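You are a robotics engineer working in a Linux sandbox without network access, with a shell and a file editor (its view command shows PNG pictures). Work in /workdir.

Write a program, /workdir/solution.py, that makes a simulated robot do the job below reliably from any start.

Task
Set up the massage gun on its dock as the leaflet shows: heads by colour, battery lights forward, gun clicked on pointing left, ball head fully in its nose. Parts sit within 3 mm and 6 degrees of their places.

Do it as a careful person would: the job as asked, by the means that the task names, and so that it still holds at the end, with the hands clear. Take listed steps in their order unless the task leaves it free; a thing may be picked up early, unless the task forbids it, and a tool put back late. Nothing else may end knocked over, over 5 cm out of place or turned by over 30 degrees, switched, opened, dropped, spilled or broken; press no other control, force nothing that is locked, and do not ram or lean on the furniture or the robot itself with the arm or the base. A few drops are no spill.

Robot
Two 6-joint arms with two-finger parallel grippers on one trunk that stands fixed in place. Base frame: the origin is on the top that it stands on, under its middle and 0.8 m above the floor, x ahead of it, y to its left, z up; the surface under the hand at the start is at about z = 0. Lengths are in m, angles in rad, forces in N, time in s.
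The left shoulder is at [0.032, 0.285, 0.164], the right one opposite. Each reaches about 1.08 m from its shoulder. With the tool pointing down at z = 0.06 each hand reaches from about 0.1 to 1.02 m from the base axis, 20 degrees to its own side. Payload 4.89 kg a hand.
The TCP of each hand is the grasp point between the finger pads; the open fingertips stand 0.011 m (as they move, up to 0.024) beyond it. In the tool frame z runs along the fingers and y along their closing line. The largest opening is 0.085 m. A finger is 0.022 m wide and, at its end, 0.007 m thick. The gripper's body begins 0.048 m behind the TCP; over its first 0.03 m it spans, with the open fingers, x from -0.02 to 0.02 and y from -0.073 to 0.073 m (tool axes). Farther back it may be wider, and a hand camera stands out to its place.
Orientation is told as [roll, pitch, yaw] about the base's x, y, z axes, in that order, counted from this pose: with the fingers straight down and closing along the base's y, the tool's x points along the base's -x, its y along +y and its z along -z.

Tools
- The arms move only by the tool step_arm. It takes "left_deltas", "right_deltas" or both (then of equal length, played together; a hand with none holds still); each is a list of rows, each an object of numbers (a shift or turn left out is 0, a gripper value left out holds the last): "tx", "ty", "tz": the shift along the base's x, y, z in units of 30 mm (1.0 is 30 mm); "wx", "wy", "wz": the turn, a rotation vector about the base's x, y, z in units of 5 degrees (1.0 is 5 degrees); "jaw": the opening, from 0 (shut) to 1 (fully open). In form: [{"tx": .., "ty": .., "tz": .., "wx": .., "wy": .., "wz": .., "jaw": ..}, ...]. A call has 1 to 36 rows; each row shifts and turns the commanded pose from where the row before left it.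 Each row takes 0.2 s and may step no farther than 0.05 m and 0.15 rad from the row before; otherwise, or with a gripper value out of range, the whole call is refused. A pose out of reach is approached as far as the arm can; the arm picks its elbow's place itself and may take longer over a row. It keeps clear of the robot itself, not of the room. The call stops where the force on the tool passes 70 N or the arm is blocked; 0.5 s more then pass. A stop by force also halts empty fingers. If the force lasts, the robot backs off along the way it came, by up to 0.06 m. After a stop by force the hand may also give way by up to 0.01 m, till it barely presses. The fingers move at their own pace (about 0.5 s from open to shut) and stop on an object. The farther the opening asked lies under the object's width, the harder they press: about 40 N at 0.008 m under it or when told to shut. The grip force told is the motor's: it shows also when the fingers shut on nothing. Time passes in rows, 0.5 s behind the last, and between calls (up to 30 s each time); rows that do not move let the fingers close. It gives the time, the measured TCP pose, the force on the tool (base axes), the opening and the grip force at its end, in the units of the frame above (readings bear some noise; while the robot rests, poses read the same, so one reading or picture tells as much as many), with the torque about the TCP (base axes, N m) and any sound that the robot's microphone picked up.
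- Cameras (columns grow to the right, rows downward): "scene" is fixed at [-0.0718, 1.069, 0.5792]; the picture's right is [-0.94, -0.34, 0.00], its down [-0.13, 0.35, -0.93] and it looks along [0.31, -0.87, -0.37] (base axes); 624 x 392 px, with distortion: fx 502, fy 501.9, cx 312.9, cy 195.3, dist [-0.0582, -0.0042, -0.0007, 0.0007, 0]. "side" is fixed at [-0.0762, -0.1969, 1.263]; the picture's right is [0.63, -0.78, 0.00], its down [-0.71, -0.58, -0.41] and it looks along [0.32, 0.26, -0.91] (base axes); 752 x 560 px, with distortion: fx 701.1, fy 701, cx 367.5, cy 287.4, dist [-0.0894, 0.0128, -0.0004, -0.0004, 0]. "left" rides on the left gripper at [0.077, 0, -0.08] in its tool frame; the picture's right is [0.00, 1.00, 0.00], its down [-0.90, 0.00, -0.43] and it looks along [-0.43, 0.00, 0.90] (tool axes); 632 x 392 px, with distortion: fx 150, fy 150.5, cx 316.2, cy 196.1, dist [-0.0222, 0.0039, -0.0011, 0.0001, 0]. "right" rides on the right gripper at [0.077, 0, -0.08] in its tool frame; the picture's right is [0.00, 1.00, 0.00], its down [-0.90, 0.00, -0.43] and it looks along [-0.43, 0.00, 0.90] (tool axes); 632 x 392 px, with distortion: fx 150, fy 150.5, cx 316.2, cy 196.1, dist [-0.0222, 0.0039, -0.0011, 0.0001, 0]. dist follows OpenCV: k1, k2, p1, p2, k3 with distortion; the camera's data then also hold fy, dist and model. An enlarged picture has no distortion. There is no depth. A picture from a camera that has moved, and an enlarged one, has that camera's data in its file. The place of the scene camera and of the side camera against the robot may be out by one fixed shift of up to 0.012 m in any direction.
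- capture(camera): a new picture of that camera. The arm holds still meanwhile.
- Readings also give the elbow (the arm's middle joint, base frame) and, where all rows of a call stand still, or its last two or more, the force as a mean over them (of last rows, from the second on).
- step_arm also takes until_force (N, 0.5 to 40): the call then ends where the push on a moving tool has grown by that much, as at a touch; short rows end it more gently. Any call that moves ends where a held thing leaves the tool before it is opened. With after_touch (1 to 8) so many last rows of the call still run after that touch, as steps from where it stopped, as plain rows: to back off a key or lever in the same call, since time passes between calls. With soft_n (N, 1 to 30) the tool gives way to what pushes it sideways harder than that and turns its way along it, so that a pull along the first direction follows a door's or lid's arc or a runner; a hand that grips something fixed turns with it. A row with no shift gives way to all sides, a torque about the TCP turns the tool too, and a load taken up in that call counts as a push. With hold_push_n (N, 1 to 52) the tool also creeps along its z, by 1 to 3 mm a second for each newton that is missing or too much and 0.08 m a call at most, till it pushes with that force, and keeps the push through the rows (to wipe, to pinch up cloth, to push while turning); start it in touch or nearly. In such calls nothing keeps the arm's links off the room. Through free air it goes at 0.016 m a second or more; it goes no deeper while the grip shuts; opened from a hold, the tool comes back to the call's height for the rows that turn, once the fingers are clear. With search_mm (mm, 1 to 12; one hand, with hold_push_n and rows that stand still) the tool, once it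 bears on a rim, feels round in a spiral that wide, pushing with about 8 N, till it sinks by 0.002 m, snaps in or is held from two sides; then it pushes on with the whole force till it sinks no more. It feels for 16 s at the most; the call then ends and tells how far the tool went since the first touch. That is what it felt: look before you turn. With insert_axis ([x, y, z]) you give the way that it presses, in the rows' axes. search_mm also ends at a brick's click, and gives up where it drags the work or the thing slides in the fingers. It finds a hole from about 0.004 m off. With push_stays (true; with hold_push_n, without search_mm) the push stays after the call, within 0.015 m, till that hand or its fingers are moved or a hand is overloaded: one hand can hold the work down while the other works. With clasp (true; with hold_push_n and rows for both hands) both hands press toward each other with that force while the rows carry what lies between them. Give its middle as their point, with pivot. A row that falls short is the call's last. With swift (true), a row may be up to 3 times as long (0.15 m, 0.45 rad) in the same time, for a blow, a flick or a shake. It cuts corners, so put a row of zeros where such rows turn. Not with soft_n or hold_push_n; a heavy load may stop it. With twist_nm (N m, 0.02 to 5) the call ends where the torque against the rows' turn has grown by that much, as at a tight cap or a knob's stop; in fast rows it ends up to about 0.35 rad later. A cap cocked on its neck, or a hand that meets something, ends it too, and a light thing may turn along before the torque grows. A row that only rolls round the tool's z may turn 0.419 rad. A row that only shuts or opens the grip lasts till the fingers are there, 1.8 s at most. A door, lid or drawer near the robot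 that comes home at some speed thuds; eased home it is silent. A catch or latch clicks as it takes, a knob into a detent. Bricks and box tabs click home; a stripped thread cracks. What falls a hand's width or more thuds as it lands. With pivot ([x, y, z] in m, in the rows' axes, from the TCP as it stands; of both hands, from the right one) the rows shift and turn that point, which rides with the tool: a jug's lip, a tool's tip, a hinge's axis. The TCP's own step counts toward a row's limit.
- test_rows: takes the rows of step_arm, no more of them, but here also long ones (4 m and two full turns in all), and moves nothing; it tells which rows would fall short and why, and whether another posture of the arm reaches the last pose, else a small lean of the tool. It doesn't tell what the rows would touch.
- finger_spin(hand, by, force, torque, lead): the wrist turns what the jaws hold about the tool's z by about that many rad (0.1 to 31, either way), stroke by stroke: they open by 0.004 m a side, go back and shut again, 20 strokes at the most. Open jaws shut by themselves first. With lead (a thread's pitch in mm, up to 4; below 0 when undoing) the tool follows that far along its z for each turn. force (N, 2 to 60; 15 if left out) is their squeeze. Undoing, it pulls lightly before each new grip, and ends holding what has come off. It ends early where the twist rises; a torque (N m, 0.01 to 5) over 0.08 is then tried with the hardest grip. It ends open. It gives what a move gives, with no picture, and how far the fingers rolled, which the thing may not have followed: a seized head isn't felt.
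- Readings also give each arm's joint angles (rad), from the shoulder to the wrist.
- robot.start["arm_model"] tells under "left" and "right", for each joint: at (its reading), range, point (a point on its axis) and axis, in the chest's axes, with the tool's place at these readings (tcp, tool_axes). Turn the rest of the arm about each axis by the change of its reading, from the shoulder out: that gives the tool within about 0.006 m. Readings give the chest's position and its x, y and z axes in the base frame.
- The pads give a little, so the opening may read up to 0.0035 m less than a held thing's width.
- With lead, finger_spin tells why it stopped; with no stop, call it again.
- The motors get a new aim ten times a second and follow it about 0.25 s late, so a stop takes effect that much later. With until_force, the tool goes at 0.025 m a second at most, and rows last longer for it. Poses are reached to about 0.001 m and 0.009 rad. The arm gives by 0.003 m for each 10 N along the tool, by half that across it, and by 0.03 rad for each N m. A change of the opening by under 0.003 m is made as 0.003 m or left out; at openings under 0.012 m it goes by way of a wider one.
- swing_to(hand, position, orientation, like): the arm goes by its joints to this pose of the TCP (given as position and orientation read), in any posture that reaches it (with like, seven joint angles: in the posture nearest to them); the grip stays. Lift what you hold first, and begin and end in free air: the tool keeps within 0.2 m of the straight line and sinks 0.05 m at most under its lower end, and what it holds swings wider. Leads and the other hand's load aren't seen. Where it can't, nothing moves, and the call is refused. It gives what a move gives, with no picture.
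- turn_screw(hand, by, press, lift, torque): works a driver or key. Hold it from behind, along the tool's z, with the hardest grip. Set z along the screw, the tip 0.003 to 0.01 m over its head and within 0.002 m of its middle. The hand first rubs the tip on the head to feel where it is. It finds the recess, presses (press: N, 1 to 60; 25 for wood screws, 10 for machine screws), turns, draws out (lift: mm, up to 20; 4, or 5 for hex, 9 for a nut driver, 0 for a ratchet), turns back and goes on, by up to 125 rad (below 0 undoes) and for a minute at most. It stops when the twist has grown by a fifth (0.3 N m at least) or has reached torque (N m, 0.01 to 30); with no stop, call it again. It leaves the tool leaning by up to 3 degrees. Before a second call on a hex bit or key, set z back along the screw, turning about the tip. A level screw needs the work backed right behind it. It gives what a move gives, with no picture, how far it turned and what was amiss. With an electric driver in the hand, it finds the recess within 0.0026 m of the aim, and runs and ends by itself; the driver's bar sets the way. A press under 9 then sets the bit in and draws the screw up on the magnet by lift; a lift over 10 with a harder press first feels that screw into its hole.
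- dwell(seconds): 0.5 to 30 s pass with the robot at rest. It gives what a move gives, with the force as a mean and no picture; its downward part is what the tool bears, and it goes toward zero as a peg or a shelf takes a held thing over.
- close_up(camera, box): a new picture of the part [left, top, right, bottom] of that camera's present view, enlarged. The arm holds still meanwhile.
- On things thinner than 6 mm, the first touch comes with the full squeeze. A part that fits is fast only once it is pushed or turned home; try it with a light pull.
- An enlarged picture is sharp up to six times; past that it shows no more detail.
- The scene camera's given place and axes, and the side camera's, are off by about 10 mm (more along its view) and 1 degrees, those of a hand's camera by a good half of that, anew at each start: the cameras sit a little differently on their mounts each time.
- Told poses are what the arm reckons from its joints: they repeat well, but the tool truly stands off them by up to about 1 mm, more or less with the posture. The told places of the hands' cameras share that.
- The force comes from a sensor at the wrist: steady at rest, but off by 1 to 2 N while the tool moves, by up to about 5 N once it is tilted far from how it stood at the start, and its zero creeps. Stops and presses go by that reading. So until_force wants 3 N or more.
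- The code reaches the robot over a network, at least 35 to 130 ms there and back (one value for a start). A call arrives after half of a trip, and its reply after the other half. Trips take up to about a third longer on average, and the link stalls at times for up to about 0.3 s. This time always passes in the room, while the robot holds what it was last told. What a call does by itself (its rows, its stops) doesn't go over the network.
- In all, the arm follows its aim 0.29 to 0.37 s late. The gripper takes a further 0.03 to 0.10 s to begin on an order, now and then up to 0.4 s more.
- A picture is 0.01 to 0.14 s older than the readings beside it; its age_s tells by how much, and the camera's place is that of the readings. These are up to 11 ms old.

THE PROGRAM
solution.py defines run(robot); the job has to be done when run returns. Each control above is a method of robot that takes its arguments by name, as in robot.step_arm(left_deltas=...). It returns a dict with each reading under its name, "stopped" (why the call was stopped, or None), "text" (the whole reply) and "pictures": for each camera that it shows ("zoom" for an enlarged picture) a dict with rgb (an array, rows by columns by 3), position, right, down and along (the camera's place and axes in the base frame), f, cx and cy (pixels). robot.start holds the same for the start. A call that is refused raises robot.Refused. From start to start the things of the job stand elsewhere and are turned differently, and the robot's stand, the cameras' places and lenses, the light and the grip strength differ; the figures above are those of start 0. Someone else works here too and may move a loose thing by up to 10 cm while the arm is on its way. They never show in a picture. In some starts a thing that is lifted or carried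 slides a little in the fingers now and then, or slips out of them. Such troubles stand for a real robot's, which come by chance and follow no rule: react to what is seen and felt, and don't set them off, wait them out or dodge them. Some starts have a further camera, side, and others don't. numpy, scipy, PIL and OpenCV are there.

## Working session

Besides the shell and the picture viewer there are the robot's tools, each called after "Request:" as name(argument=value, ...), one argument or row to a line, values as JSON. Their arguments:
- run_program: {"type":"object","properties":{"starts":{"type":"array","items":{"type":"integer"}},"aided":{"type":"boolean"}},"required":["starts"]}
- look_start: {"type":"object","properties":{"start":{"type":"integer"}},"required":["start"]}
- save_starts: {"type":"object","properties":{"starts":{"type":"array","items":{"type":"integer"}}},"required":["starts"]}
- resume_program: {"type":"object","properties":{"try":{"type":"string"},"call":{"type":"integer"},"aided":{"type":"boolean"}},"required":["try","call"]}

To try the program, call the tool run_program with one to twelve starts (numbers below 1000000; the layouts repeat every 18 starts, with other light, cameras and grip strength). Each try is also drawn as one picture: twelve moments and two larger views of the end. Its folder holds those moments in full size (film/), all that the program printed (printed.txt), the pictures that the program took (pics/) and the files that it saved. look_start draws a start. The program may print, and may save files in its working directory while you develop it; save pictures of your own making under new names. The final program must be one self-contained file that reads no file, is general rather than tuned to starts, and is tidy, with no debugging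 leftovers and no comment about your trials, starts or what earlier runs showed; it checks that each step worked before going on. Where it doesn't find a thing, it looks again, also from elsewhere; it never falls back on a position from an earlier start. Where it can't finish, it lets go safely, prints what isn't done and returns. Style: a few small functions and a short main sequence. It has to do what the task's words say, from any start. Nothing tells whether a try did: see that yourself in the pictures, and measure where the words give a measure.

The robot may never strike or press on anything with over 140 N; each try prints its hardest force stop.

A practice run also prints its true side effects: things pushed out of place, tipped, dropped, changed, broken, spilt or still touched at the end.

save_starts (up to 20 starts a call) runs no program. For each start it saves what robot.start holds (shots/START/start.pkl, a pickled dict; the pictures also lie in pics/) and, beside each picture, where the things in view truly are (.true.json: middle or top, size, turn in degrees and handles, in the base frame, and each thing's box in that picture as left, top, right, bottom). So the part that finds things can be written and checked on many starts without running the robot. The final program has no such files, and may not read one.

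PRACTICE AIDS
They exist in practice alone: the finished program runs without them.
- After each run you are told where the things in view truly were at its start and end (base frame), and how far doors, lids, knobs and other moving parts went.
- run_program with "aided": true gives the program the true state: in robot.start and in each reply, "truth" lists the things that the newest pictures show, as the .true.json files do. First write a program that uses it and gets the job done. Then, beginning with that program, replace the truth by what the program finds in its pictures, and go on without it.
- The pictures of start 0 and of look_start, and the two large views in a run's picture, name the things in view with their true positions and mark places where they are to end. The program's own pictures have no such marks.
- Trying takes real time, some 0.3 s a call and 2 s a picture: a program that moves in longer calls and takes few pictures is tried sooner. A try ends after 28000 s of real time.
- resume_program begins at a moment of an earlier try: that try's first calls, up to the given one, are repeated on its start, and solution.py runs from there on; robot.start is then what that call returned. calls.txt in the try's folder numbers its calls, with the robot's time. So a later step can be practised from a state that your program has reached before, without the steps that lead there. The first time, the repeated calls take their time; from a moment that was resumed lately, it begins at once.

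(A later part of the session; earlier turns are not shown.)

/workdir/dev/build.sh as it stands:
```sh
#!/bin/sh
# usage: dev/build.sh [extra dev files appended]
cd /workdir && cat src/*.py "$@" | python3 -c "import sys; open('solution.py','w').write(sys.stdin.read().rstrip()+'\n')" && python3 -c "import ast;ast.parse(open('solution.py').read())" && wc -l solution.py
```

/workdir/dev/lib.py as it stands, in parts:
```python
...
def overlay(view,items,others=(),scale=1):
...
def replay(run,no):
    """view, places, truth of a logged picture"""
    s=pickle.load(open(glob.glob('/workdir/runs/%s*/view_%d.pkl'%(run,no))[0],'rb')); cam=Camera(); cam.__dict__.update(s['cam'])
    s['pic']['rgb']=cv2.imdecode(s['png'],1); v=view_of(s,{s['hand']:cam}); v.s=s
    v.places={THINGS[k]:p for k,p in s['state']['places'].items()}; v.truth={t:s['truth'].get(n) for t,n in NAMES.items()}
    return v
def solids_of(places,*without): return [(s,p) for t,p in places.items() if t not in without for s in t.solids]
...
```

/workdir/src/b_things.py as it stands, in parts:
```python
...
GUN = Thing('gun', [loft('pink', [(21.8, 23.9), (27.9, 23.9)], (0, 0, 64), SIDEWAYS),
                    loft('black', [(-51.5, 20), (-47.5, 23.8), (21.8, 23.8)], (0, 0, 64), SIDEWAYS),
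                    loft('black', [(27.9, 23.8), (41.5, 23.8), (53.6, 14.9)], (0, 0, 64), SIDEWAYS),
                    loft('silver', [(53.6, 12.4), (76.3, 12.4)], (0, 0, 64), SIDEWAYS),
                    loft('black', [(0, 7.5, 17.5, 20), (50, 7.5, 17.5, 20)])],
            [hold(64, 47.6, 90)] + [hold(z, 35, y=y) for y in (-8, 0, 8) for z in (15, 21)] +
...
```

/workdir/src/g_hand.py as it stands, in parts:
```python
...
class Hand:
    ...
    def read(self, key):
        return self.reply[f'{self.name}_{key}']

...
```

```bash
cd /workdir && cat dev/spy.py dev/brief.py dev/tplan.py dev/ed.py; ls dev
```

```text
# ======== development wrapper
import pickle,time,traceback
_run=run
_N={t:('battery pack' if t is BATTERY else 'massage gun' if t is GUN else t.name.replace(' head',' massage head')) for t in PARTS}; _N[DOCK]='charging dock'
_S=dict(calls=0,truth={},bench=None,t0=time.time(),views=[],clock=0); _log=open('log.txt','w',buffering=1)
def log(*a): print('[%d %.0fs]'%(_S['calls'],time.time()-_S['t0']),*a,file=_log)
def r1(v): return np.round(v,1).tolist()
def err(th,place):
    tr=_S['truth'].get(_N.get(th))
    if not tr: return ''
    dy=(heading(place)+(-90 if th is DOCK else 0)-tr['yaw']+180/th.fold)%(360/th.fold)-180/th.fold
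    return 'err %s tilt %.1f/%d%s'%(r1((th.centre(place)-tr['centre'])*1000),angle(place[:3,2],UP),tr['tilt'],'' if th.fold==ROUND else ' dyaw %.1f'%dy)
class Spy:
    def __init__(s,robot): s.r=robot; s.start=robot.start; s.Refused=robot.Refused
    def step_arm(s,**k):
        r=s.r.step_arm(**k); _S['calls']+=1; h='left' if 'left_deltas' in k else 'right'
        if r['stopped'] and 'changed by as mu' not in r['stopped'] or r.get('heard'): log('   reply',h,str(r['stopped'])[:70],r.get('heard'),'F',r[h+'_contact_force'],'at',r[h+'_position'],'w',r[h+'_width'])
        return r
    def close_up(s,**k):
        r=s.r.close_up(**k); _S['calls']+=1
        for t in r.get('truth',[]): _S['truth'][t['name']]=t
        return r
def wrap(owner,name,after=None,before=None):
    f=globals()[name] if owner is None else getattr(owner,name)
    def g(*a,**k):
        if before: before(*a,**k)
        try: r=f(*a,**k)
        except Trouble as e:
            if not getattr(e,'told',0): log('!! TROUBLE in',name,':',e); e.told=1
            raise
        if after: after(r,*a,**k)
        return r
    if owner is None: globals()[name]=g
    else: setattr(owner,name,g)
def state(b): return dict(places={t.name:p for t,p in b.places.items()},seated=[t.name for t in b.seated],clicked=b.clicked,hand=b.hand.name,cams=[dict(h.camera.__dict__) for h in b.hands],traces={t.name:p for t,p in b.traces.items()})
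def keep(b): pickle.dump(state(b),open('state_%d.pkl'%_S['calls'],'wb'))
def _snap(v,h,c,r):
    v.no=_S['calls']
    pickle.dump(dict(hand=h.name,png=cv2.imencode('.png',_S['pic']['rgb'])[1],pic={k:x for k,x in _S['pic'].items() if k!='rgb'},tool=h.pose,width=h.read('width'),target=c,cam=dict(h.camera.__dict__),truth=dict(_S['truth']),state=state(_S['bench'])),open('view_%d.pkl'%v.no,'wb'))
wrap(View,'__init__',lambda r,v,p,*a:_S.update(pic=p))
wrap(Hand,'snap',_snap)
wrap(Bench,'__init__',lambda r,b,robot:_S.update(bench=b))
wrap(Fit,'__init__',lambda r,f,*a,**k:_S.update(fit=f,fits=(_S.get('fits',[])+[f])[-2:]))
wrap(Bench,'confirm',lambda r,b,th,views,*a,**k:log('  confirm',th.name,r,[v.no for v in views],'share %.2f vis %d'%(_S['fit'].share,_S['fit'].visible),err(th,_S['fit'].place)))
wrap(Bench,'review',lambda r,b,parts,views:r and log('  REVIEW: gone',[t.name for t in PARTS if t not in b.places],[v.no for v in views]))
wrap(Bench,'search',before=lambda b,w:log('search',w.name))
wrap(None,'find',lambda f,th,views,*a:log('  find',th.name,len(views),f and 'merit %.2f %s at %s'%(f.merit,err(th,f.place),th.centre(f.place).round(3).tolist())))
wrap(None,'calibrate',lambda r,c,*a:log('calibrate',r1(c.error[:3]*1000),np.degrees(c.error[3:]).round(2).tolist(),r is not None and err(DOCK,r)))
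def _mv(b,p,m):
    A,B=m.start@m.grasp,m.goal@m.grasp; keep(b)
    log('== MOVE',p.name,m.hand.name,'cost %.1f w %.0f lean %.0f/%.0f'%(m.cost,m.width*1000,angle(A[:3,2],-UP),angle(B[:3,2],-UP)),'from',p.centre(m.start).round(3).tolist(),'to',p.centre(m.goal).round(3).tolist(),'cam',r1(B[:3,0]))
wrap(None,'transfer',before=_mv)
wrap(None,'pick',lambda r,b,p,m:log('  picked w',m.hand.read('width'),'grip',m.hand.read('gripper_force')))
def _g(g,b,p,m,old):
    d=inverse(m.grasp)@g; e=inverse(g)@m.grasp; o=(inverse(g)@np.r_[0,0,0,1]-inverse(m.grasp)@np.r_[0,0,0,1])[:3]
    log('  gauge [%d]'%_S['calls'],'shares',[round(float(f.share),2) for f in _S['fits']],'vis %d'%_S['fit'].visible,'tip shift',r1(o*1000),'rot',r1(np.degrees(Rotation.from_matrix(e[:3,:3]).as_rotvec())),err(p,m.hand.pose@inverse(g)))
wrap(None,'gauge',_g)
wrap(Hand,'feel',lambda r,h,t,f,*a:log('  feel short %.1f'%(r*1000),'off',r1((h.pose[:3,3]-t[:3,3])*1000),'F',h.read('contact_force')))
def _ins(r,b,part):
    for p in [part]:
        if p in b.places and p in PARTS:
            d=inverse(b.seat(p))@b.places[p]; tr=_S['truth'].get(_N[p],{})
            log('  inspected',p.name,'seated' if p in b.seated else 'NOT SEATED',r1((p.centre(b.places[p])-p.centre(b.seat(p)))*1000),'tilt %.1f yaw %.1f'%(angle(d[:3,2],UP),(heading(d)+180/p.fold)%(360/p.fold)-180/p.fold),'| true',tr.get('centre'),tr.get('yaw'),tr.get('tilt'),r1((inverse(b.places[GUN]@inverse(GUN.seat)@BALL.seat)@b.places[p])[:3,3]*1000) if p is BALL else '')
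    keep(b)
wrap(None,'inspect',_ins)
wrap(None,'press_gun',lambda r,b:log('  pressed, clicked',b.clicked),lambda b:(keep(b),log('== PRESS')))
for _n in ('put','aim','advance','survey','find_board','way_round','set_down'): wrap(None,_n)
def run(robot):
    if globals().get('RESUME'):
        def find_board(b):
            st=RESUME; T={t.name:t for t in PARTS+[DOCK,BOARD]}
            b.places={T[k]:np.array(v) for k,v in st['places'].items()}; b.seated={T[k] for k in st['seated']}; b.clicked=st['clicked']; b.hand=b.hands[st['hand']=='right']
            b.traces={T[k]:np.array(v) for k,v in st['traces'].items()}
            for h,c in zip(b.hands,st['cams']): h.camera.error=np.array(c['error']); h.camera.gains=np.float32(c['gains'])
        globals().update(find_board=find_board,survey=lambda b,h:[])
    try: _run(Spy(robot))
    except Exception: log(traceback.format_exc()); raise
    log('TRUE',{n[:4]:(t['centre'],t['yaw'],t['tilt']) for n,t in _S['truth'].items() if n in _N.values()}); log('END')
# usage: brief.py RUN [starts]: the notable lines of the logs
import sys,glob,re,numpy as np
for f in sorted(glob.glob('/workdir/runs/%s_start*/log.txt'%sys.argv[1])):
    if sys.argv[2:] and f.split('start')[1].split('/')[0] not in sys.argv[2:]: continue
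    L=open(f).read().split('\n'); print('##',f.split('/')[3],L[-2][:40]); last=None; n=0; part=''
    for l in L:
        l=re.sub(r' \d+s\]',']',l); l=re.sub(r' +',' ',l); show=False
        if 'MOVE' in l:
            p=l.split('MOVE ')[1].split(' cost')[0]; show=p.split()[0]==part.split()[0] if part else False; part=p
            show|=float(l.split('cost ')[1].split()[0])>12
        m=re.search(r'err (\[[^\]]*\])',l); e=np.linalg.norm(eval(m.group(1))) if m else 0
        if 'gauge' in l: show=e>2.2 or np.linalg.norm(eval(re.search(r'tip shift (\[[^\]]*\])',l).group(1)))>3.5
        if 'confirm' in l: show=e>3 or 'False' in l
        if ' find ' in l: show=e>3 or 'merit' not in l or float(l.split('merit ')[1].split()[0])<0.56
        if 'feel short' in l: show=float(l.split('short ')[1].split()[0])>8.5
        if any(k in l for k in ('TROUBLE','REVIEW','search','NOT SEATED','Error','File ','clicked False')) or 'reply' in l and 'snap' not in l: show=True
        if show:
            key=re.sub(r'^\[\d+\]','',l)
            if key==last or key in (globals().get('seen') or ()): n+=1; continue
            seen=[last,key]; last=key; print('  ',l[:175], '' if 'MOVE' in l or ' find' in l or 'confirm' in l or 'insp' in l else '<'+part[:6]+'>')
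    if n: print('   (%d repeats)'%n)
exec(open('/workdir/dev/lib.py').read()); exec(open('/workdir/dev/mock.py').read())
for th in PARTS: t=time.time(); print(th.name,len(grips(th)[0]),len(bulk(th)),round(time.time()-t,1),end='; ')
print()
for f in sorted(glob.glob('/workdir/runs/%s*/found.pkl'%sys.argv[1])):
    D,V,dock,board=load_survey(f.replace('found','survey')); F=pickle.load(open(f,'rb')); print(f[14:26])
    F['ball head']=F['ball head']@spin('z',np.degrees(np.arctan2(F['ball head'][2,1],F['ball head'][2,0]))); b=Bench(Mock(0)); b.places={BOARD:board,DOCK:dock,**{t:F[t.name] for t in PARTS}}
    for th in PARTS:
        for k in range(3):
            t=time.time(); m=plan(b,th)
            if m.hand is None: print('  ',th.name,'NO PLAN'); break
            A,B=m.start@m.grasp,m.goal@m.grasp; seat=apart(m.goal,b.seat(th))[0]<1e-6
            g=[leeway(m.hand.side,T[None],gripper(m.width+2*GAP,m.width),b.obstacles(th))[0]*1000 for T in(A,B)]
            print('  %-13s %-5s cost %.1f w %.0f lean %.0f/%.0f gap %.1f/%.1f'%(th.name,m.hand.name,m.cost,m.width*1000,angle(A[:3,2],-UP),angle(B[:3,2],-UP),*g),'tip',(carry(m.grasp,fingertip(m.width)*UP[None])[0]*1000).round().astype(int),'cam',B[:3,0].round(1),'' if seat else 'REST %s'%th.centre(m.goal).round(2),'%.1fs'%(time.time()-t))
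            b.places[th]=m.goal; b.hand=m.hand
            if seat: break
        b.places[th]=b.seat(th)
import sys
def sub(f,old,new,n=1):
    p='/workdir/'+f; s=open(p).read()
    assert s.count(old)>=1, ('missing',f,old[:60])
    assert n==0 or s.count(old)==n, ('count',s.count(old),f,old[:60])
    open(p,'w').write(s.replace(old,new))
def between(f,start,end,new):
    p='/workdir/'+f; s=open(p).read(); a=s.index(start); b=s.index(end,a+1) if end else len(s)
    open(p,'w').write(s[:a]+new+s[b:])
basic.py
brief.py
build.sh
cal.npy
cal0.py
collect.py
dims.py
dims2.py
ed.py
exp1.py
exp2.py
exp3.py
exp4.py
exp_head.py
grid.py
lib.py
mock.py
montage.py
probe.py
resume.py
spy.py
tfind.py
tplan.py
trand.py
tway.py
```

```bash
cd /workdir && timeout 560 python3 dev/tplan.py 016 > /tmp/tplan.txt 2>&1; head -1 /tmp/tplan.txt; grep -c . /tmp/tplan.txt; awk '/start/{print;next} /NO PLAN|REST/{print;next} {for(i=1;i<=NF;i++) if($i=="cost" && $(i+1)>11) print}' /tmp/tplan.txt | cut -c1-150
```

```text
fork head 620 150 0.2; bullet head 442 119 0.1; flat head 416 163 0.1; spiked head 828 246 0.3; cushion head 410 201 0.1; wedge head 614 133 0.2; battery 604 139 0.1; gun 1132 184 0.3; ball head 1360 199 0.3; 
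74
016_start188
  gun           right cost 11.3 w 35 lean 25/60 gap 6.9/9.8 tip [ 0  5 19] cam [ 0.5  0.  -0.9]  0.5s
016_start189
  gun           left  cost 14.1 w 48 lean 6/0 gap 13.0/15.7 tip [-33  -8  64] cam [-1.  0. -0.] REST [0.34 0.19 0.03] 2.6s
016_start191
016_start192
  gun           right cost 22.1 w 48 lean 15/15 gap 1.8/18.8 tip [-32  -3  64] cam [-1.  -0.   0.3] REST [0.39 0.09 0.03] 2.0s
016_start193
016_start196
  gun           left  cost 10.3 w 35 lean 4/0 gap 13.4/17.7 tip [ 0 -6 21] cam [-0.9 -0.5 -0. ] REST [0.39 0.24 0.03] 3.4s
016_start197
```

```bash
cd /workdir && cat /tmp/tplan.txt | cut -c1-150 | grep -E "start|gun|battery|ball|bullet"; dev/build.sh dev/spy.py
```

```text
fork head 620 150 0.2; bullet head 442 119 0.1; flat head 416 163 0.1; spiked head 828 246 0.3; cushion head 410 201 0.1; wedge head 614 133 0.2; batt
016_start188
  bullet head   left  cost 2.0 w 26 lean 0/0 gap 7.6/11.6 tip [ 0  0 30] cam [-0.5  0.9 -0. ]  1.5s
  battery       left  cost 1.0 w 36 lean 0/0 gap 25.0/25.0 tip [ 0  0 54] cam [ 1.  0. -0.]  0.4s
  gun           right cost 11.3 w 35 lean 25/60 gap 6.9/9.8 tip [ 0  5 19] cam [ 0.5  0.  -0.9]  0.5s
  ball head     left  cost 3.4 w 36 lean 0/0 gap 11.7/16.5 tip [-8  0 46] cam [-0.  1. -0.]  0.3s
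016_start189
  bullet head   left  cost 1.0 w 26 lean 0/0 gap 15.5/11.6 tip [ 0  0 30] cam [-0.5  0.9 -0. ]  1.6s
  battery       left  cost 4.5 w 40 lean 8/30 gap 10.5/23.6 tip [-7  0 56] cam [ 0.  -0.9 -0.5]  0.4s
  gun           left  cost 14.1 w 48 lean 6/0 gap 13.0/15.7 tip [-33  -8  64] cam [-1.  0. -0.] REST [0.34 0.19 0.03] 2.6s
  gun           left  cost 9.1 w 35 lean 30/60 gap 20.7/8.7 tip [ 0  1 17] cam [ 0.5  0.  -0.9]  0.5s
  ball head     left  cost 2.5 w 36 lean 0/0 gap 11.2/16.5 tip [-8  0 46] cam [-0.  1. -0.]  0.4s
016_start191
  bullet head   left  cost 1.1 w 26 lean 0/0 gap 10.8/11.6 tip [ 0  0 30] cam [-0.5  0.9  0. ]  1.5s
  battery       left  cost 1.1 w 36 lean 0/0 gap 25.0/25.0 tip [ 0  0 54] cam [ 1. -0.  0.]  0.4s
  gun           right cost 9.2 w 35 lean 25/60 gap 10.6/8.7 tip [ 0  1 17] cam [ 0.5 -0.  -0.9]  0.4s
  ball head     left  cost 3.5 w 36 lean 1/0 gap 11.9/16.5 tip [-8  0 46] cam [0. 1. 0.]  0.3s
016_start192
  bullet head   right cost 1.2 w 26 lean 0/0 gap 11.1/11.3 tip [ 0  0 30] cam [-0.7 -0.7 -0. ]  1.4s
  battery       right cost 1.1 w 36 lean 0/0 gap 20.3/25.0 tip [ 0  0 54] cam [1. 0. 0.]  0.4s
  gun           right cost 22.1 w 48 lean 15/15 gap 1.8/18.8 tip [-32  -3  64] cam [-1.  -0.   0.3] REST [0.39 0.09 0.03] 2.0s
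  gun           right cost 9.3 w 35 lean 30/60 gap 15.5/5.7 tip [ 0 -4 14] cam [ 0.5  0.  -0.9]  0.5s
  ball head     right cost 3.0 w 36 lean 0/0 gap 11.8/16.5 tip [-8  0 46] cam [-0.  1.  0.]  0.3s
016_start193
  bullet head   left  cost 1.1 w 26 lean 0/0 gap 12.5/11.3 tip [ 0  0 30] cam [-0.7  0.7 -0. ]  1.6s
  battery       left  cost 0.7 w 36 lean 0/0 gap 19.7/25.0 tip [ 0  0 54] cam [-1.  0. -0.]  0.4s
  gun           right cost 10.0 w 35 lean 25/60 gap 8.4/8.7 tip [ 0  1 17] cam [ 0.5 -0.  -0.9]  0.5s
  ball head     left  cost 6.9 w 36 lean 15/15 gap 10.2/16.5 tip [-3 -1 46] cam [0. 1. 0.]  0.3s
016_start196
  bullet head   left  cost 1.1 w 26 lean 0/0 gap 11.2/11.3 tip [ 0  0 30] cam [-0.7  0.7 -0. ]  1.6s
  battery       left  cost 1.0 w 36 lean 0/0 gap 25.0/25.0 tip [ 0  0 54] cam [-1. -0. -0.]  0.3s
  gun           left  cost 10.3 w 35 lean 4/0 gap 13.4/17.7 tip [ 0 -6 21] cam [-0.9 -0.5 -0. ] REST [0.39 0.24 0.03] 3.4s
  gun           right cost 9.3 w 35 lean 30/60 gap 18.7/8.7 tip [ 0  1 17] cam [ 0.5  0.  -0.9]  0.5s
  ball head     left  cost 6.4 w 36 lean 21/21 gap 8.3/17.3 tip [-3 -1 45] cam [ 0.1 -1.   0.3]  0.3s
016_start197
  bullet head   left  cost 1.1 w 26 lean 0/0 gap 12.9/11.6 tip [ 0  0 30] cam [-0.5  0.9  0. ]  1.5s
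  battery       left  cost 0.9 w 36 lean 0/0 gap 25.0/25.0 tip [ 0  0 54] cam [-1.  0. -0.]  0.4s
  gun           right cost 9.3 w 35 lean 25/60 gap 9.3/8.7 tip [ 0  1 17] cam [ 0.5 -0.  -0.9]  0.4s
  ball head     left  cost 3.5 w 36 lean 0/0 gap 11.9/16.5 tip [-8  0 46] cam [0. 1. 0.]  0.3s
1367 solution.py
```

Request:
run_program(
  starts=[222,240,246,239,243,250],
  aided=true,
)

```text
start 222: the program ran to its end; ended at 525 s after 254 calls; force stops 0; side effects: none; picture: runs/022_start222/film.png
truly, at the start (base frame, m): flat massage head middle [0.395, -0.178, 0.037], turned -90.0 degrees; bullet massage head middle [0.35, 0.056, 0.021], turned 45.0 degrees; fork massage head middle [0.328, -0.317, 0.043], turned 154.0 degrees; wedge massage head middle [0.442, -0.019, 0.042], turned 6.0 degrees; cushion massage head middle [0.361, -0.253, 0.037], turned -160.0 degrees; spiked massage head middle [0.395, -0.123, 0.041], turned -90.0 degrees; battery pack middle [0.452, 0.116, 0.059], turned -33.0 degrees; ball massage head middle [0.25, 0.081, 0.029], turned -90.0 degrees; massage gun middle [0.278, -0.382, 0.053], turned 0.0 degrees; massage gun leaflet middle [0.568, -0.15, 0.133], turned -90.0 degrees; foam roller middle [0.58, -0.56, 0.165], turned 0.0 degrees; mat spray middle [0.44, -0.515, 0.112], turned 8.0 degrees; massage gun work board middle [0.32, -0.15, 0.016], turned -90.0 degrees; charging dock middle [0.265, -0.15, 0.026], turned -90.0 degrees; sponge middle [0.325, -0.525, 0.016]; add key middle [0.231, -0.505, 0.059], slid to -0.0 (shut 0.0, open 0.002)
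truly, at the end (base frame, m): flat massage head middle [0.294, -0.138, 0.049], turned -111.0 degrees; bullet massage head middle [0.294, -0.195, 0.059], turned 69.0 degrees; fork massage head middle [0.294, -0.252, 0.059], turned 90.0 degrees; wedge massage head middle [0.236, -0.138, 0.058], turned -90.0 degrees; cushion massage head middle [0.236, -0.195, 0.053], turned -114.0 degrees; spiked massage head middle [0.237, -0.252, 0.053], turned -90.0 degrees; battery pack middle [0.265, -0.062, 0.065], turned -90.0 degrees; ball massage head middle [0.266, 0.029, 0.16], turned 102.0 degrees; massage gun middle [0.265, -0.05, 0.141], turned -90.0 degrees; mat spray trigger middle [0.41, -0.519, 0.18], turned to -0.0 degrees (shut 0.0, open 20.0); foam roller middle [0.58, -0.56, 0.165], turned 0.0 degrees; mat spray middle [0.44, -0.515, 0.112], turned 8.0 degrees; massage ball middle [0.532, -0.708, 0.038], turned 0.0 degrees; stretch strap middle [0.381, -0.699, 0.019], its own corners [[0.218, -0.665, 0.002], [0.411, -0.72, 0.001], [0.411, -0.72, 0.041], [0.218, -0.625, 0.002]], 21% lying open; massage ball middle [0.532, -0.772, 0.038], turned 0.0 degrees; massage ball middle [0.587, -0.74, 0.038], turned 0.0 degrees
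truly, parts that move: add key slides from 0 (shut) to 2 (open) mm: -0 at the start, -0 to -0 on the way, -0 at the end; mat spray trigger turns from 0 (shut) to 20 (open) degrees: -0 at the start, -0 to -0 on the way, -0 at the end; middle bench drawer slides from 0 (shut) to 360 (open) mm: 0 at the start, 0 to 0 on the way, 0 at the end; start key slides from 0 (shut) to 2 (open) mm: -0 at the start, -0 to -0 on the way, -0 at the end; clear key slides from 0 (shut) to 2 (open) mm: -0 at the start, -0 to -0 on the way, -0 at the end
The massage gun is set up.

start 240: the program ran to its end; ended at 535 s after 254 calls; force stops 0; side effects: none; picture: runs/022_start240/film.png
truly, at the start (base frame, m): flat massage head middle [0.395, -0.178, 0.037], turned -90.0 degrees; bullet massage head middle [0.35, 0.056, 0.021], turned 45.0 degrees; fork massage head middle [0.328, -0.317, 0.043], turned 154.0 degrees; wedge massage head middle [0.442, -0.019, 0.042], turned 6.0 degrees; cushion massage head middle [0.361, -0.253, 0.037], turned -160.0 degrees; spiked massage head middle [0.395, -0.123, 0.041], turned -90.0 degrees; battery pack middle [0.452, 0.116, 0.059], turned -33.0 degrees; ball massage head middle [0.25, 0.081, 0.029], turned -90.0 degrees; massage gun middle [0.278, -0.382, 0.053], turned 0.0 degrees; mat spray trigger middle [0.41, -0.519, 0.18], turned to -0.0 degrees (shut 0.0, open 20.0); foam roller middle [0.58, -0.56, 0.165], turned 0.0 degrees; mat spray middle [0.44, -0.515, 0.112], turned 8.0 degrees; massage gun leaflet middle [0.568, -0.15, 0.133], turned -90.0 degrees; sponge middle [0.325, -0.525, 0.016]; start key middle [0.231, -0.545, 0.059], slid to -0.0 (shut 0.0, open 0.002); add key middle [0.231,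 -0.505, 0.059], slid to -0.0 (shut 0.0, open 0.002)
truly, at the end (base frame, m): flat massage head middle [0.294, -0.138, 0.049], turned -102.0 degrees; bullet massage head middle [0.294, -0.195, 0.059], turned 71.0 degrees; fork massage head middle [0.294, -0.252, 0.059], turned 90.0 degrees; wedge massage head middle [0.236, -0.138, 0.058], turned -90.0 degrees; cushion massage head middle [0.236, -0.195, 0.053], turned -127.0 degrees; spiked massage head middle [0.236, -0.252, 0.053], turned -90.0 degrees; battery pack middle [0.265, -0.062, 0.065], turned -90.0 degrees; ball massage head middle [0.265, 0.029, 0.159], turned 38.0 degrees; massage gun middle [0.265, -0.05, 0.141], turned -90.0 degrees; mat spray trigger middle [0.41, -0.519, 0.18], turned to -0.0 degrees (shut 0.0, open 20.0); foam roller middle [0.58, -0.56, 0.165], turned 0.0 degrees; mat spray middle [0.44, -0.515, 0.112], turned 8.0 degrees; massage ball middle [0.532, -0.708, 0.038], turned 0.0 degrees; stretch strap middle [0.381, -0.699, 0.019], its own corners [[0.218, -0.665, 0.002], [0.411, -0.72, 0.001], [0.411, -0.72, 0.041], [0.218, -0.625, 0.002]], 21% lying open; massage ball middle [0.532, -0.772, 0.038], turned 0.0 degrees; massage ball middle [0.587, -0.74, 0.038], turned 0.0 degrees
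truly, parts that move: mat spray trigger turns from 0 (shut) to 20 (open) degrees: -0 at the start, -0 to -0 on the way, -0 at the end; start key slides from 0 (shut) to 2 (open) mm: -0 at the start, -0 to -0 on the way, -0 at the end; add key slides from 0 (shut) to 2 (open) mm: -0 at the start, -0 to -0 on the way, -0 at the end; clear key slides from 0 (shut) to 2 (open) mm: -0 at the start, -0 to -0 on the way, -0 at the end
The massage gun is set up.

start 246: the program ran to its end; ended at 669 s after 306 calls; force stops 0; side effects: none; picture: runs/022_start246/film.png
truly, at the start (base frame, m): flat massage head middle [0.395, -0.178, 0.037], turned -90.0 degrees; bullet massage head middle [0.395, -0.012, 0.047], turned -90.0 degrees; fork massage head middle [0.361, -0.296, 0.043], turned -109.0 degrees; wedge massage head middle [0.395, -0.068, 0.046], turned -90.0 degrees; cushion massage head middle [0.395, -0.233, 0.041], turned -90.0 degrees; spiked massage head middle [0.395, -0.123, 0.041], turned -90.0 degrees; battery pack middle [0.452, 0.105, 0.059], turned 99.0 degrees; ball massage head middle [0.25, 0.081, 0.029], turned -90.0 degrees; massage gun middle [0.257, -0.369, 0.032], turned -177.0 degrees; mat spray trigger middle [0.41, -0.519, 0.18], turned to -0.0 degrees (shut 0.0, open 20.0); mat spray middle [0.44, -0.515, 0.112], turned 8.0 degrees; massage gun leaflet middle [0.568, -0.15, 0.133], turned -90.0 degrees; foam roller middle [0.58, -0.56, 0.165], turned 0.0 degrees; sponge middle [0.325, -0.525, 0.016]; massage gun work board middle [0.32, -0.15, 0.016], turned -90.0 degrees; add key middle [0.231, -0.505, 0.059], slid to -0.0 (shut 0.0, open 0.002)
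truly, at the end (base frame, m): flat massage head middle [0.294, -0.138, 0.049], turned -103.0 degrees; bullet massage head middle [0.294, -0.195, 0.059], turned -93.0 degrees; fork massage head middle [0.294, -0.252, 0.059], turned -90.0 degrees; wedge massage head middle [0.236, -0.138, 0.058], turned -90.0 degrees; cushion massage head middle [0.236, -0.195, 0.053], turned -57.0 degrees; spiked massage head middle [0.236, -0.252, 0.053], turned -161.0 degrees; battery pack middle [0.265, -0.062, 0.065], turned -90.0 degrees; ball massage head middle [0.265, 0.029, 0.16], turned 68.0 degrees; massage gun middle [0.265, -0.05, 0.141], turned -90.0 degrees; mat spray trigger middle [0.41, -0.519, 0.18], turned to -0.0 degrees (shut 0.0, open 20.0); foam roller middle [0.58, -0.56, 0.165], turned 0.0 degrees; mat spray middle [0.44, -0.515, 0.112], turned 8.0 degrees; massage ball middle [0.532, -0.708, 0.038], turned 0.0 degrees; stretch strap middle [0.381, -0.699, 0.019], its own corners [[0.218, -0.665, 0.002], [0.411, -0.72, 0.001], [0.411, -0.72, 0.041], [0.218, -0.625, 0.002]], 21% lying open; massage ball middle [0.532, -0.772, 0.038], turned 0.0 degrees; massage ball middle [0.587, -0.74, 0.038], turned 0.0 degrees
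truly, parts that move: mat spray trigger turns from 0 (shut) to 20 (open) degrees: -0 at the start, -0 to -0 on the way, -0 at the end; add key slides from 0 (shut) to 2 (open) mm: -0 at the start, -0 to -0 on the way, -0 at the end; middle bench drawer slides from 0 (shut) to 360 (open) mm: 0 at the start, 0 to 0 on the way, 0 at the end; start key slides from 0 (shut) to 2 (open) mm: -0 at the start, -0 to -0 on the way, -0 at the end; clear key slides from 0 (shut) to 2 (open) mm: -0 at the start, -0 to -0 on the way, -0 at the end
ball head: the gun was not seen where it had been
The massage gun is set up.

start 239: the program ran to its end; ended at 822 s after 355 calls; force stops 0; side effects: none; picture: runs/022_start239/film.png
truly, at the start (base frame, m): flat massage head middle [0.395, -0.128, 0.037], turned -90.0 degrees; bullet massage head middle [0.334, 0.089, 0.021], turned -117.0 degrees; fork massage head middle [0.395, -0.238, 0.047], turned -90.0 degrees; wedge massage head middle [0.431, 0.025, 0.042], turned -103.0 degrees; cushion massage head middle [0.395, -0.183, 0.041], turned -90.0 degrees; spiked massage head middle [0.395, -0.073, 0.041], turned -90.0 degrees; battery pack middle [0.331, 0.128, 0.059], turned 151.0 degrees; ball massage head middle [0.25, 0.131, 0.029], turned -90.0 degrees; massage gun middle [0.328, -0.36, 0.032], turned 13.0 degrees; mat spray trigger middle [0.41, -0.469, 0.18], turned to -0.0 degrees (shut 0.0, open 20.0); mat spray middle [0.44, -0.465, 0.112], turned 8.0 degrees; foam roller middle [0.58, -0.51, 0.165], turned 0.0 degrees; massage gun leaflet middle [0.567, -0.104, 0.133], turned -90.0 degrees; sponge middle [0.325, -0.475, 0.016]; add key middle [0.231, -0.455, 0.059], slid to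 -0.0 (shut 0.0, open 0.002); start key middle [0.231, -0.495, 0.059], slid to -0.0 (shut 0.0, open 0.002)
truly, at the end (base frame, m): flat massage head middle [0.294, -0.088, 0.049], turned -116.0 degrees; bullet massage head middle [0.294, -0.145, 0.059], turned 11.0 degrees; fork massage head middle [0.295, -0.202, 0.059], turned -90.0 degrees; wedge massage head middle [0.236, -0.088, 0.058], turned -90.0 degrees; cushion massage head middle [0.236, -0.145, 0.053], turned -57.0 degrees; spiked massage head middle [0.237, -0.202, 0.053], turned -90.0 degrees; battery pack middle [0.266, -0.012, 0.065], turned -90.0 degrees; ball massage head middle [0.266, 0.079, 0.16], turned 107.0 degrees; massage gun middle [0.266, 0.0, 0.141], turned -90.0 degrees; mat spray trigger middle [0.41, -0.469, 0.18], turned to -0.0 degrees (shut 0.0, open 20.0); foam roller middle [0.58, -0.51, 0.165], turned 0.0 degrees; mat spray middle [0.44, -0.465, 0.112], turned 8.0 degrees; massage ball middle [0.532, -0.658, 0.038], turned 0.0 degrees; massage ball middle [0.532, -0.722, 0.038], turned 0.0 degrees; massage ball middle [0.587, -0.69, 0.038], turned 0.0 degrees; stretch strap middle [0.381, -0.649, 0.019], its own corners [[0.218, -0.615, 0.002], [0.411, -0.67, 0.001], [0.411, -0.67, 0.041], [0.218, -0.575, 0.002]], 21% lying open
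truly, parts that move: mat spray trigger turns from 0 (shut) to 20 (open) degrees: -0 at the start, -0 to -0 on the way, -0 at the end; add key slides from 0 (shut) to 2 (open) mm: -0 at the start, -0 to -0 on the way, -0 at the end; start key slides from 0 (shut) to 2 (open) mm: -0 at the start, -0 to -0 on the way, -0 at the end; clear key slides from 0 (shut) to 2 (open) mm: -0 at the start, -0 to -0 on the way, -0 at the end
ball head: the gun was not seen where it had been
The massage gun is set up.

start 243: the simulator could not run this start; take another

start 250: the program ran to its end; ended at 673 s after 298 calls; force stops 0; side effects: none; picture: runs/022_start250/film.png
truly, at the start (base frame, m): flat massage head middle [0.395, -0.028, 0.037], turned -90.0 degrees; bullet massage head middle [0.395, 0.138, 0.047], turned -90.0 degrees; fork massage head middle [0.395, -0.138, 0.047], turned -90.0 degrees; wedge massage head middle [0.439, 0.054, 0.042], turned -73.0 degrees; cushion massage head middle [0.395, -0.083, 0.041], turned -90.0 degrees; spiked massage head middle [0.395, 0.027, 0.041], turned -90.0 degrees; battery pack middle [0.38, 0.269, 0.059], turned 24.0 degrees; ball massage head middle [0.25, 0.231, 0.029], turned -90.0 degrees; massage gun middle [0.355, -0.246, 0.032], turned 11.0 degrees; mat spray trigger middle [0.41, -0.369, 0.18], turned to -0.0 degrees (shut 0.0, open 20.0); foam roller middle [0.58, -0.41, 0.165], turned 0.0 degrees; mat spray middle [0.44, -0.365, 0.112], turned 8.0 degrees; massage gun leaflet middle [0.568, 0.013, 0.133], turned -90.0 degrees; sponge middle [0.325, -0.375, 0.016]; add key middle [0.231, -0.355, 0.059], slid to -0.0 (shut 0.0, open 0.002); start key middle [0.231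, -0.395, 0.059], slid to -0.0 (shut 0.0, open 0.002)
truly, at the end (base frame, m): flat massage head middle [0.294, 0.011, 0.049], turned -94.0 degrees; bullet massage head middle [0.294, -0.045, 0.059], turned -88.0 degrees; fork massage head middle [0.294, -0.102, 0.059], turned -90.0 degrees; wedge massage head middle [0.236, 0.012, 0.058], turned -90.0 degrees; cushion massage head middle [0.237, -0.045, 0.053], turned -74.0 degrees; spiked massage head middle [0.236, -0.102, 0.053], turned -90.0 degrees; battery pack middle [0.266, 0.088, 0.065], turned -90.0 degrees; ball massage head middle [0.265, 0.179, 0.159], turned 140.0 degrees; massage gun middle [0.266, 0.1, 0.141], turned -90.0 degrees; foam roller middle [0.58, -0.41, 0.165], turned 0.0 degrees; mat spray trigger middle [0.41, -0.369, 0.18], turned to -0.0 degrees (shut 0.0, open 20.0); massage ball middle [0.532, -0.622, 0.038], turned 0.0 degrees; massage ball middle [0.532, -0.558, 0.038], turned 0.0 degrees; massage ball middle [0.587, -0.59, 0.038], turned 0.0 degrees; ball bowl middle [0.55, -0.59, 0.028], turned 0.0 degrees; stretch strap middle [0.381, -0.549, 0.019], its own corners [[0.218, -0.515, 0.002], [0.411, -0.57, 0.001], [0.411, -0.57, 0.041], [0.218, -0.475, 0.002]], 21% lying open
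truly, parts that move: mat spray trigger turns from 0 (shut) to 20 (open) degrees: -0 at the start, -0 to -0 on the way, -0 at the end; add key slides from 0 (shut) to 2 (open) mm: -0 at the start, -0 to -0 on the way, -0 at the end; start key slides from 0 (shut) to 2 (open) mm: -0 at the start, -0 to -0 on the way, -0 at the end; clear key slides from 0 (shut) to 2 (open) mm: -0 at the start, -0 to -0 on the way, -0 at the end
gun: the gun is not where it was
The massage gun is set up.
```

```bash
cd /workdir && python3 dev/brief.py 022
```

```text
## 022_start222 [254 686s] END
   [75] gauge [75] shares [0.79, 0.68] vis 127 tip shift [-1.4, -0.4, -0.4] rot [0.0, 0.3, 0.0] err [1.3, 2.2, -0.9] tilt 0.3/0 <bullet>
   [96] gauge [96] shares [0.93, 0.57] vis 163 tip shift [-0.4, -0.1, -0.5] rot [0.2, -0.2, 0.0] err [1.9, 1.3, -0.8] tilt 0.3/0 <flat h>
## 022_start239 [355 975s] END
   [84] search bullet head <bullet>
   [92] == MOVE bullet head right cost 22.3 w 68 lean 15/15 from [0.25, -0.305, 0.021] to [0.249, -0.305, 0.022] cam [-1.0, -0.0, 0.3] 
   [114] == MOVE bullet head right cost 11.7 w 26 lean 29/60 from [0.246, -0.304, 0.021] to [0.293, -0.145, 0.059] cam [-0.3, -0.4, 0.9] 
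   [254] search gun <gun ri>
   [262] == MOVE gun right cost 8.0 w 35 lean 26/60 from [0.387, -0.34, 0.031] to [0.265, 0.0, 0.141] cam [0.5, 0.0, -0.9] 
   [311] confirm gun False [311] share 0.31 vis 257 err [0.1, 0.0, -0.7] tilt 0.0/0 dyaw -0.2 
   [311] !! TROUBLE in aim : the gun was not seen where it had been <ball h>
   [317] search ball head <ball h>
   [326] == MOVE ball head left cost 4.3 w 36 lean 15/15 from [0.25, 0.131, 0.029] to [0.266, 0.078, 0.161] cam [-0.0, -1.0, 0.3] 
   (1 repeats)
## 022_start240 [254 679s] END
   [56] gauge [56] shares [0.89, 0.88] vis 245 tip shift [0.1, 0.3, 1.8] rot [0.1, 0.4, 0.1] err [2.2, 0.4, -0.7] tilt 0.4/0 dyaw 0.1 <fork h>
   [79] gauge [79] shares [0.8, 0.6] vis 127 tip shift [-3.2, 0.3, -2.4] rot [0.0, -1.9, 0.1] err [1.4, 1.6, -2.8] tilt 2.0/1 <bullet>
   [181] gauge [181] shares [0.81, 0.83] vis 406 tip shift [0.7, 0.4, -0.6] rot [0.0, 0.3, -0.1] err [1.9, 1.2, 0.4] tilt 0.3/0 dyaw -0.2 <batter>
## 022_start246 [306 796s] END
   [54] gauge [54] shares [0.96, 0.98] vis 215 tip shift [0.5, -0.0, 0.2] rot [-0.0, 0.4, 0.1] err [2.3, -0.0, -1.5] tilt 0.3/0 dyaw -0.2 <fork h>
   [188] == MOVE gun right cost 22.4 w 48 lean 15/15 from [0.259, -0.37, 0.031] to [0.389, 0.09, 0.033] cam [-1.0, -0.0, 0.3] 
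   [201] gauge [201] shares [0.87, 0.89] vis 513 tip shift [1.0, -0.3, -0.5] rot [0.1, 0.6, 0.3] err [2.4, -0.2, -0.1] tilt 90.3/92 dyaw -0.4 <gun ri>
   [205] search gun <gun ri>
   [213] == MOVE gun right cost 9.1 w 35 lean 25/60 from [0.389, 0.088, 0.031] to [0.266, -0.05, 0.14] cam [0.5, 0.0, -0.9] 
   [261] confirm gun False [261] share 0.44 vis 250 err [1.2, 0.4, -0.1] tilt 0.0/0 dyaw 0.7 
   [261] !! TROUBLE in aim : the gun was not seen where it had been <ball h>
   [267] search ball head <ball h>
   [275] == MOVE ball head left cost 3.4 w 36 lean 1/0 from [0.251, 0.082, 0.029] to [0.267, 0.028, 0.161] cam [-0.0, 1.0, 0.0] 
## 022_start250 [298 801s] END
   [211] search gun <gun ri>
   [220] == MOVE gun right cost 8.7 w 35 lean 25/60 from [0.338, 0.204, 0.032] to [0.264, 0.101, 0.141] cam [0.5, 0.0, -0.9] 
   [225] confirm gun False [225] share 0.01 vis 357 err [-33.2, -22.3, 0.0] tilt 84.8/86 dyaw -4.8 
   [225] !! TROUBLE in pick : the gun is not where it was <gun ri>
   [225] search gun <gun ri>
   [234] == MOVE gun left cost 9.3 w 35 lean 25/60 from [0.372, 0.226, 0.032] to [0.264, 0.101, 0.141] cam [-0.5, -0.0, 0.9] 
```

```bash
cd /workdir && sed -n '/MOVE bullet/,/MOVE flat/p' runs/022_start239/log.txt | cut -c1-210; cat dev/lib.py
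```

```text
[66 278s] == MOVE bullet head right cost 11.0 w 23 lean 15/15 from [0.334, 0.088, 0.022] to [0.249, -0.305, 0.022] cam [0.5, 0.8, -0.3]
[69 287s]   confirm bullet head True [69] share 0.77 vis 157 err [-0.7, -0.0, 0.6] tilt 90.3/90
[74 292s]   feel short 1.0 off [-0.8, -0.7, 0.1] F [1.2, 0.4, -0.4]
[76 296s]   picked w 0.0248 grip 45.8
[80 312s]   gauge [80] shares [0.9, 0.94] vis 114 tip shift [0.5, -0.7, -0.1] rot [0.1, 0.4, 0.2] err [-1.1, -0.2, 0.0] tilt 90.5/90
[82 321s]   feel short 3.9 off [0.1, 0.2, 3.9] F [0.4, -0.2, 0.4]
[84 323s] search bullet head
[92 343s]   find bullet head 4 merit 0.80 err [-0.8, 0.1, -0.6] tilt 90.0/90 at [0.25, -0.305, 0.021]
[92 346s] == MOVE bullet head right cost 22.3 w 68 lean 15/15 from [0.25, -0.305, 0.021] to [0.249, -0.305, 0.022] cam [-1.0, -0.0, 0.3]
[95 356s]   confirm bullet head True [95] share 0.97 vis 194 err [-1.4, 0.5, -0.7] tilt 90.0/90
[98 359s]   feel short 0.5 off [0.4, 0.1, 0.4] F [0.6, 0.0, -0.1]
[100 364s]   picked w 0.068 grip 46.8
[102 373s]   gauge [102] shares [0.97, 0.97] vis 181 tip shift [-1.7, -0.0, 0.5] rot [-0.1, 0.1, 0.1] err [0.2, 0.1, -0.5] tilt 89.9/89
[104 382s]   feel short 3.2 off [0.1, 0.3, 3.1] F [0.8, 0.2, 0.5]
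[106 385s] search bullet head
[114 405s]   find bullet head 4 merit 0.80 err [-1.0, -0.3, -0.6] tilt 89.4/90 at [0.246, -0.304, 0.021]
[114 406s] == MOVE bullet head right cost 11.7 w 26 lean 29/60 from [0.246, -0.304, 0.021] to [0.293, -0.145, 0.059] cam [-0.3, -0.4, 0.9]
[117 414s]   confirm bullet head True [117] share 0.97 vis 167 err [-1.0, -0.8, -0.5] tilt 89.4/90
[120 418s]   feel short 1.0 off [0.8, 0.1, 0.6] F [0.1, -0.6, -0.3]
[122 422s]   picked w 0.0248 grip 47.1
[124 432s]   gauge [124] shares [0.83, 0.43] vis 134 tip shift [0.1, 0.8, 1.0] rot [-0.1, 0.3, -0.0] err [-0.3, 0.9, -0.7] tilt 0.3/1
[125 433s]   confirm dock True [125] share 0.99 vis 770 err [-0.2, 0.3, -0.2] tilt 0.0/0 dyaw -0.0
[127 442s]   feel short 4.2 off [-0.4, 0.0, 4.1] F [1.2, 0.4, 0.3]
[133 456s]   confirm dock True [131, 133] share 0.99 vis 2496 err [-0.8, 0.4, 0.1] tilt 0.0/0 dyaw 0.0
[133 456s]   confirm bullet head True [131, 133] share 0.83 vis 252 err [-1.0, 0.1, -0.7] tilt 0.0/0
[133 457s]   inspected bullet head seated [-0.2, -0.3, -0.7] tilt 0.0 yaw 1.2 | true [0.294, -0.145, 0.059] 11.0 0 
[133 458s] == MOVE flat head right cost 1.1 w 34 lean 0/0 from [0.395, -0.128, 0.037] to [0.293, -0.088, 0.049] cam [-0.9, -0.5, -0.0]
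import sys,pickle,glob,time
sys.path.insert(0,'/workdir/dev')
exec(''.join(open(f).read() for f in sorted(glob.glob('/workdir/src/*.py'))))
from montage import grid
np.set_printoptions(suppress=True,linewidth=170,precision=4)
def tool_of(pos,ori): return pose(pos,Rotation.from_euler('xyz',ori).as_matrix())@DOWN
def overlay(view,items,others=(),scale=1):
    im=(view.raw[...,::-1]*255).astype(np.uint8).copy()
    if scale!=1: im=cv2.resize(im,None,fx=scale,fy=scale,interpolation=cv2.INTER_CUBIC)
    for solids,place in items:
        m=Match(solids,place,view,others,0.8)
        if not len(m.points): continue
        uv=(view.project(carry(place,m.points))+0.5)*scale-0.5; ok=(m.strength>0.25)&(abs(m.misfit(place))<0.6+0.6/m.scale)
        for p,o in zip(uv,ok): cv2.circle(im,tuple((p*16).astype(int)),14,(255,255,0) if o else (0,0,255),-1,cv2.LINE_AA,4)
    return im
NAMES={t:('battery pack' if t is BATTERY else 'massage gun' if t is GUN else t.name.replace(' head',' massage head')) for t in PARTS}
def view_of(s,cams):
    sp=gripper(s['width']); p=s['pic']; C=s['tool']@LENS
    ray=C[:3,:3]@[(316-p['cx'])/p['f'],(194-p['cy'])/p['f'],1]; tgt=s.get('target',C[:3,3]+ray*(0.03-C[2,3])/ray[2])
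    return View(p,cams[s['hand']],tgt,placed(s['tool'],sp[sp[:,2]>-0.09]))
def true_place(t,thing):
    """pose from truth (yaw,tilt) is ambiguous when tilted; gives centre only"""
    return np.array(t['centre'])
def load_survey(f):
    D=pickle.load(open(f,'rb')); cams=dict(left=Camera(),right=Camera()); S=D['shots']
    l,r,dock,board=pickle.load(open(f.replace('survey','cal'),'rb')); cams['left'].__dict__.update(l); cams['right'].__dict__.update(r)
    return D,[view_of(s,cams) for s in S],dock,pose([*board[:2,3],0.009])@spin('z',heading(board))
def true_pose(th,tr):
    """for gun and battery: upright, or gun on its left side"""
    if th is GUN and tr['tilt']>45: R=spin('z',tr['yaw'])@spin('x',float(__import__('os').environ.get('SG',1))*86)
    else: R=spin('z',tr['yaw'])
    return shifted(R,np.array(tr['centre'])-th.centre(R))
def search_points(dock,board,step=6):
    pts=carry(board,np.mgrid[-200:170:step,-420:420:step,0:110:step].reshape(3,-1).T*MM)
    others=[(s,dock) for s in DOCK.solids[:1]]+[(BOARD.solids[1],board)]
    return pts[np.all([s.distance(carry(inverse(p),pts))>0.006 for s,p in others],0)],others
THINGS={t.name:t for t in PARTS+[DOCK,BOARD]}; NAMES[DOCK]='charging dock'
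def replay(run,no):
    """view, places, truth of a logged picture"""
    s=pickle.load(open(glob.glob('/workdir/runs/%s*/view_%d.pkl'%(run,no))[0],'rb')); cam=Camera(); cam.__dict__.update(s['cam'])
    s['pic']['rgb']=cv2.imdecode(s['png'],1); v=view_of(s,{s['hand']:cam}); v.s=s
    v.places={THINGS[k]:p for k,p in s['state']['places'].items()}; v.truth={t:s['truth'].get(n) for t,n in NAMES.items()}
    return v
def solids_of(places,*without): return [(s,p) for t,p in places.items() if t not in without for s in t.solids]
def bench_at(run,no):
    """a Bench on the mock at a logged state; hand poses from the last view before it"""
    exec(open('/workdir/dev/mock.py').read(),globals())
    d=glob.glob('/workdir/runs/%s*'%run)[0]; st=pickle.load(open(d+'/state_%d.pkl'%no,'rb')); b=Bench(Mock(0))
    b.places={THINGS[k]:v for k,v in st['places'].items()}; b.seated={THINGS[k] for k in st['seated']}; b.hand=b.hands[st['hand']=='right']
    n=max(int(f.split('_')[-1][:-4]) for f in glob.glob(d+'/view_*.pkl') if int(f.split('_')[-1][:-4])<=no); s=pickle.load(open(d+'/view_%d.pkl'%n,'rb'))
    for h in b.hands: set_tool(h,s['tool'] if h.name==s['hand'] else parking(h.side),s['width'])
    return b
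def set_tool(h,T,w):
    h.reply=dict(h.reply); h.reply.update({h.name+'_position':T[:3,3].tolist(),h.name+'_orientation':Rotation.from_matrix((T@DOWN)[:3,:3]).as_euler('xyz').tolist(),h.name+'_width':w})
def blame(b,h,tools,obstacles=None):
    ob=b.obstacles() if obstacles is None else obstacles; names={id(s):t.name+str(i) for t in THINGS.values() for i,s in enumerate(t.solids)}; names.update({id(s):'keep%d'%i for i,s in enumerate(KEEP_OUT)}); names[id(UNSEEN)]='unseen'
    g=leeway(h.side,tools,h.spheres,ob); T=tools[g.argmin()][None]; arm,be,ro,m=posture(h.side,T); al=np.concatenate([arm,placed(T,h.spheres)],1)
    c=[clearance(al,[o])[0] for o in ob+fixtures(h.side)]; k=int(np.argmin(c)); up=(length(al[:,12::2,None,:3]-arm[:,None,:5,:3])-al[:,12::2,None,3]).min()-0.085
    return 'min %.0f at %d/%d (ends %.0f %.0f): %s %.0f margin %.0f upper %.0f roll %.1f'%(g.min()*1000,g.argmin(),len(g),g[0]*1000,g[-1]*1000,names.get(id((ob+fixtures(h.side))[k][0]),'fix%d'%(k-len(ob))),c[k]*1000,m[0]*1000,up*1000,ro[0])
```

```bash
cd /workdir && cat > /tmp/v1.py <<'EOF'
exec(open('/workdir/dev/lib.py').read())
ims=[]
for run,no in (('022_start239',311),('022_start246',261)):
    v=replay(run,no); 
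    tool=v.s['tool']
    print(v.places.keys() and [t.name for t in v.places], v.s['width'])
    ims.append((v.raw[...,::-1]*255).astype(np.uint8)); ims.append(overlay(v,[(GUN.solids,v.places[GUN])],solids_of(v.places,GUN)))
cv2.imwrite('/workdir/view/a.png',np.vstack([np.hstack(ims[:2]),np.hstack(ims[2:])]))
EOF
python3 /tmp/v1.py; grep -h "confirm gun" runs/02[12]*/log.txt | grep -v "\[[0-9]*, [0-9]*\] share" | awk '{print $5,$8,$10}' | tr '\n' ';'
```

```text
['dock', 'board', 'fork head', 'bullet head', 'flat head', 'spiked head', 'cushion head', 'wedge head', 'battery', 'gun'] 0.0355
['dock', 'board', 'fork head', 'bullet head', 'flat head', 'spiked head', 'cushion head', 'wedge head', 'battery', 'gun'] 0.0356
True 0.85 608;True 0.68 345;True 0.86 610;True 0.78 472;True 0.86 599;True 0.58 342;True 0.86 608;True 0.88 608;True 0.56 287;True 0.77 584;True 0.79 475;True 0.61 433;True 0.75 370;True 0.82 594;True 0.72 458;True 0.86 610;True 0.60 332;True 0.88 583;True 0.57 256;True 0.79 377;True 0.67 423;False 0.31 257;True 0.71 449;True 0.88 595;True 0.55 295;True 0.84 553;True 0.78 379;False 0.44 250;True 0.48 436;True 0.80 367;False 0.01 357;True 0.72 665;True 0.71 475;
```

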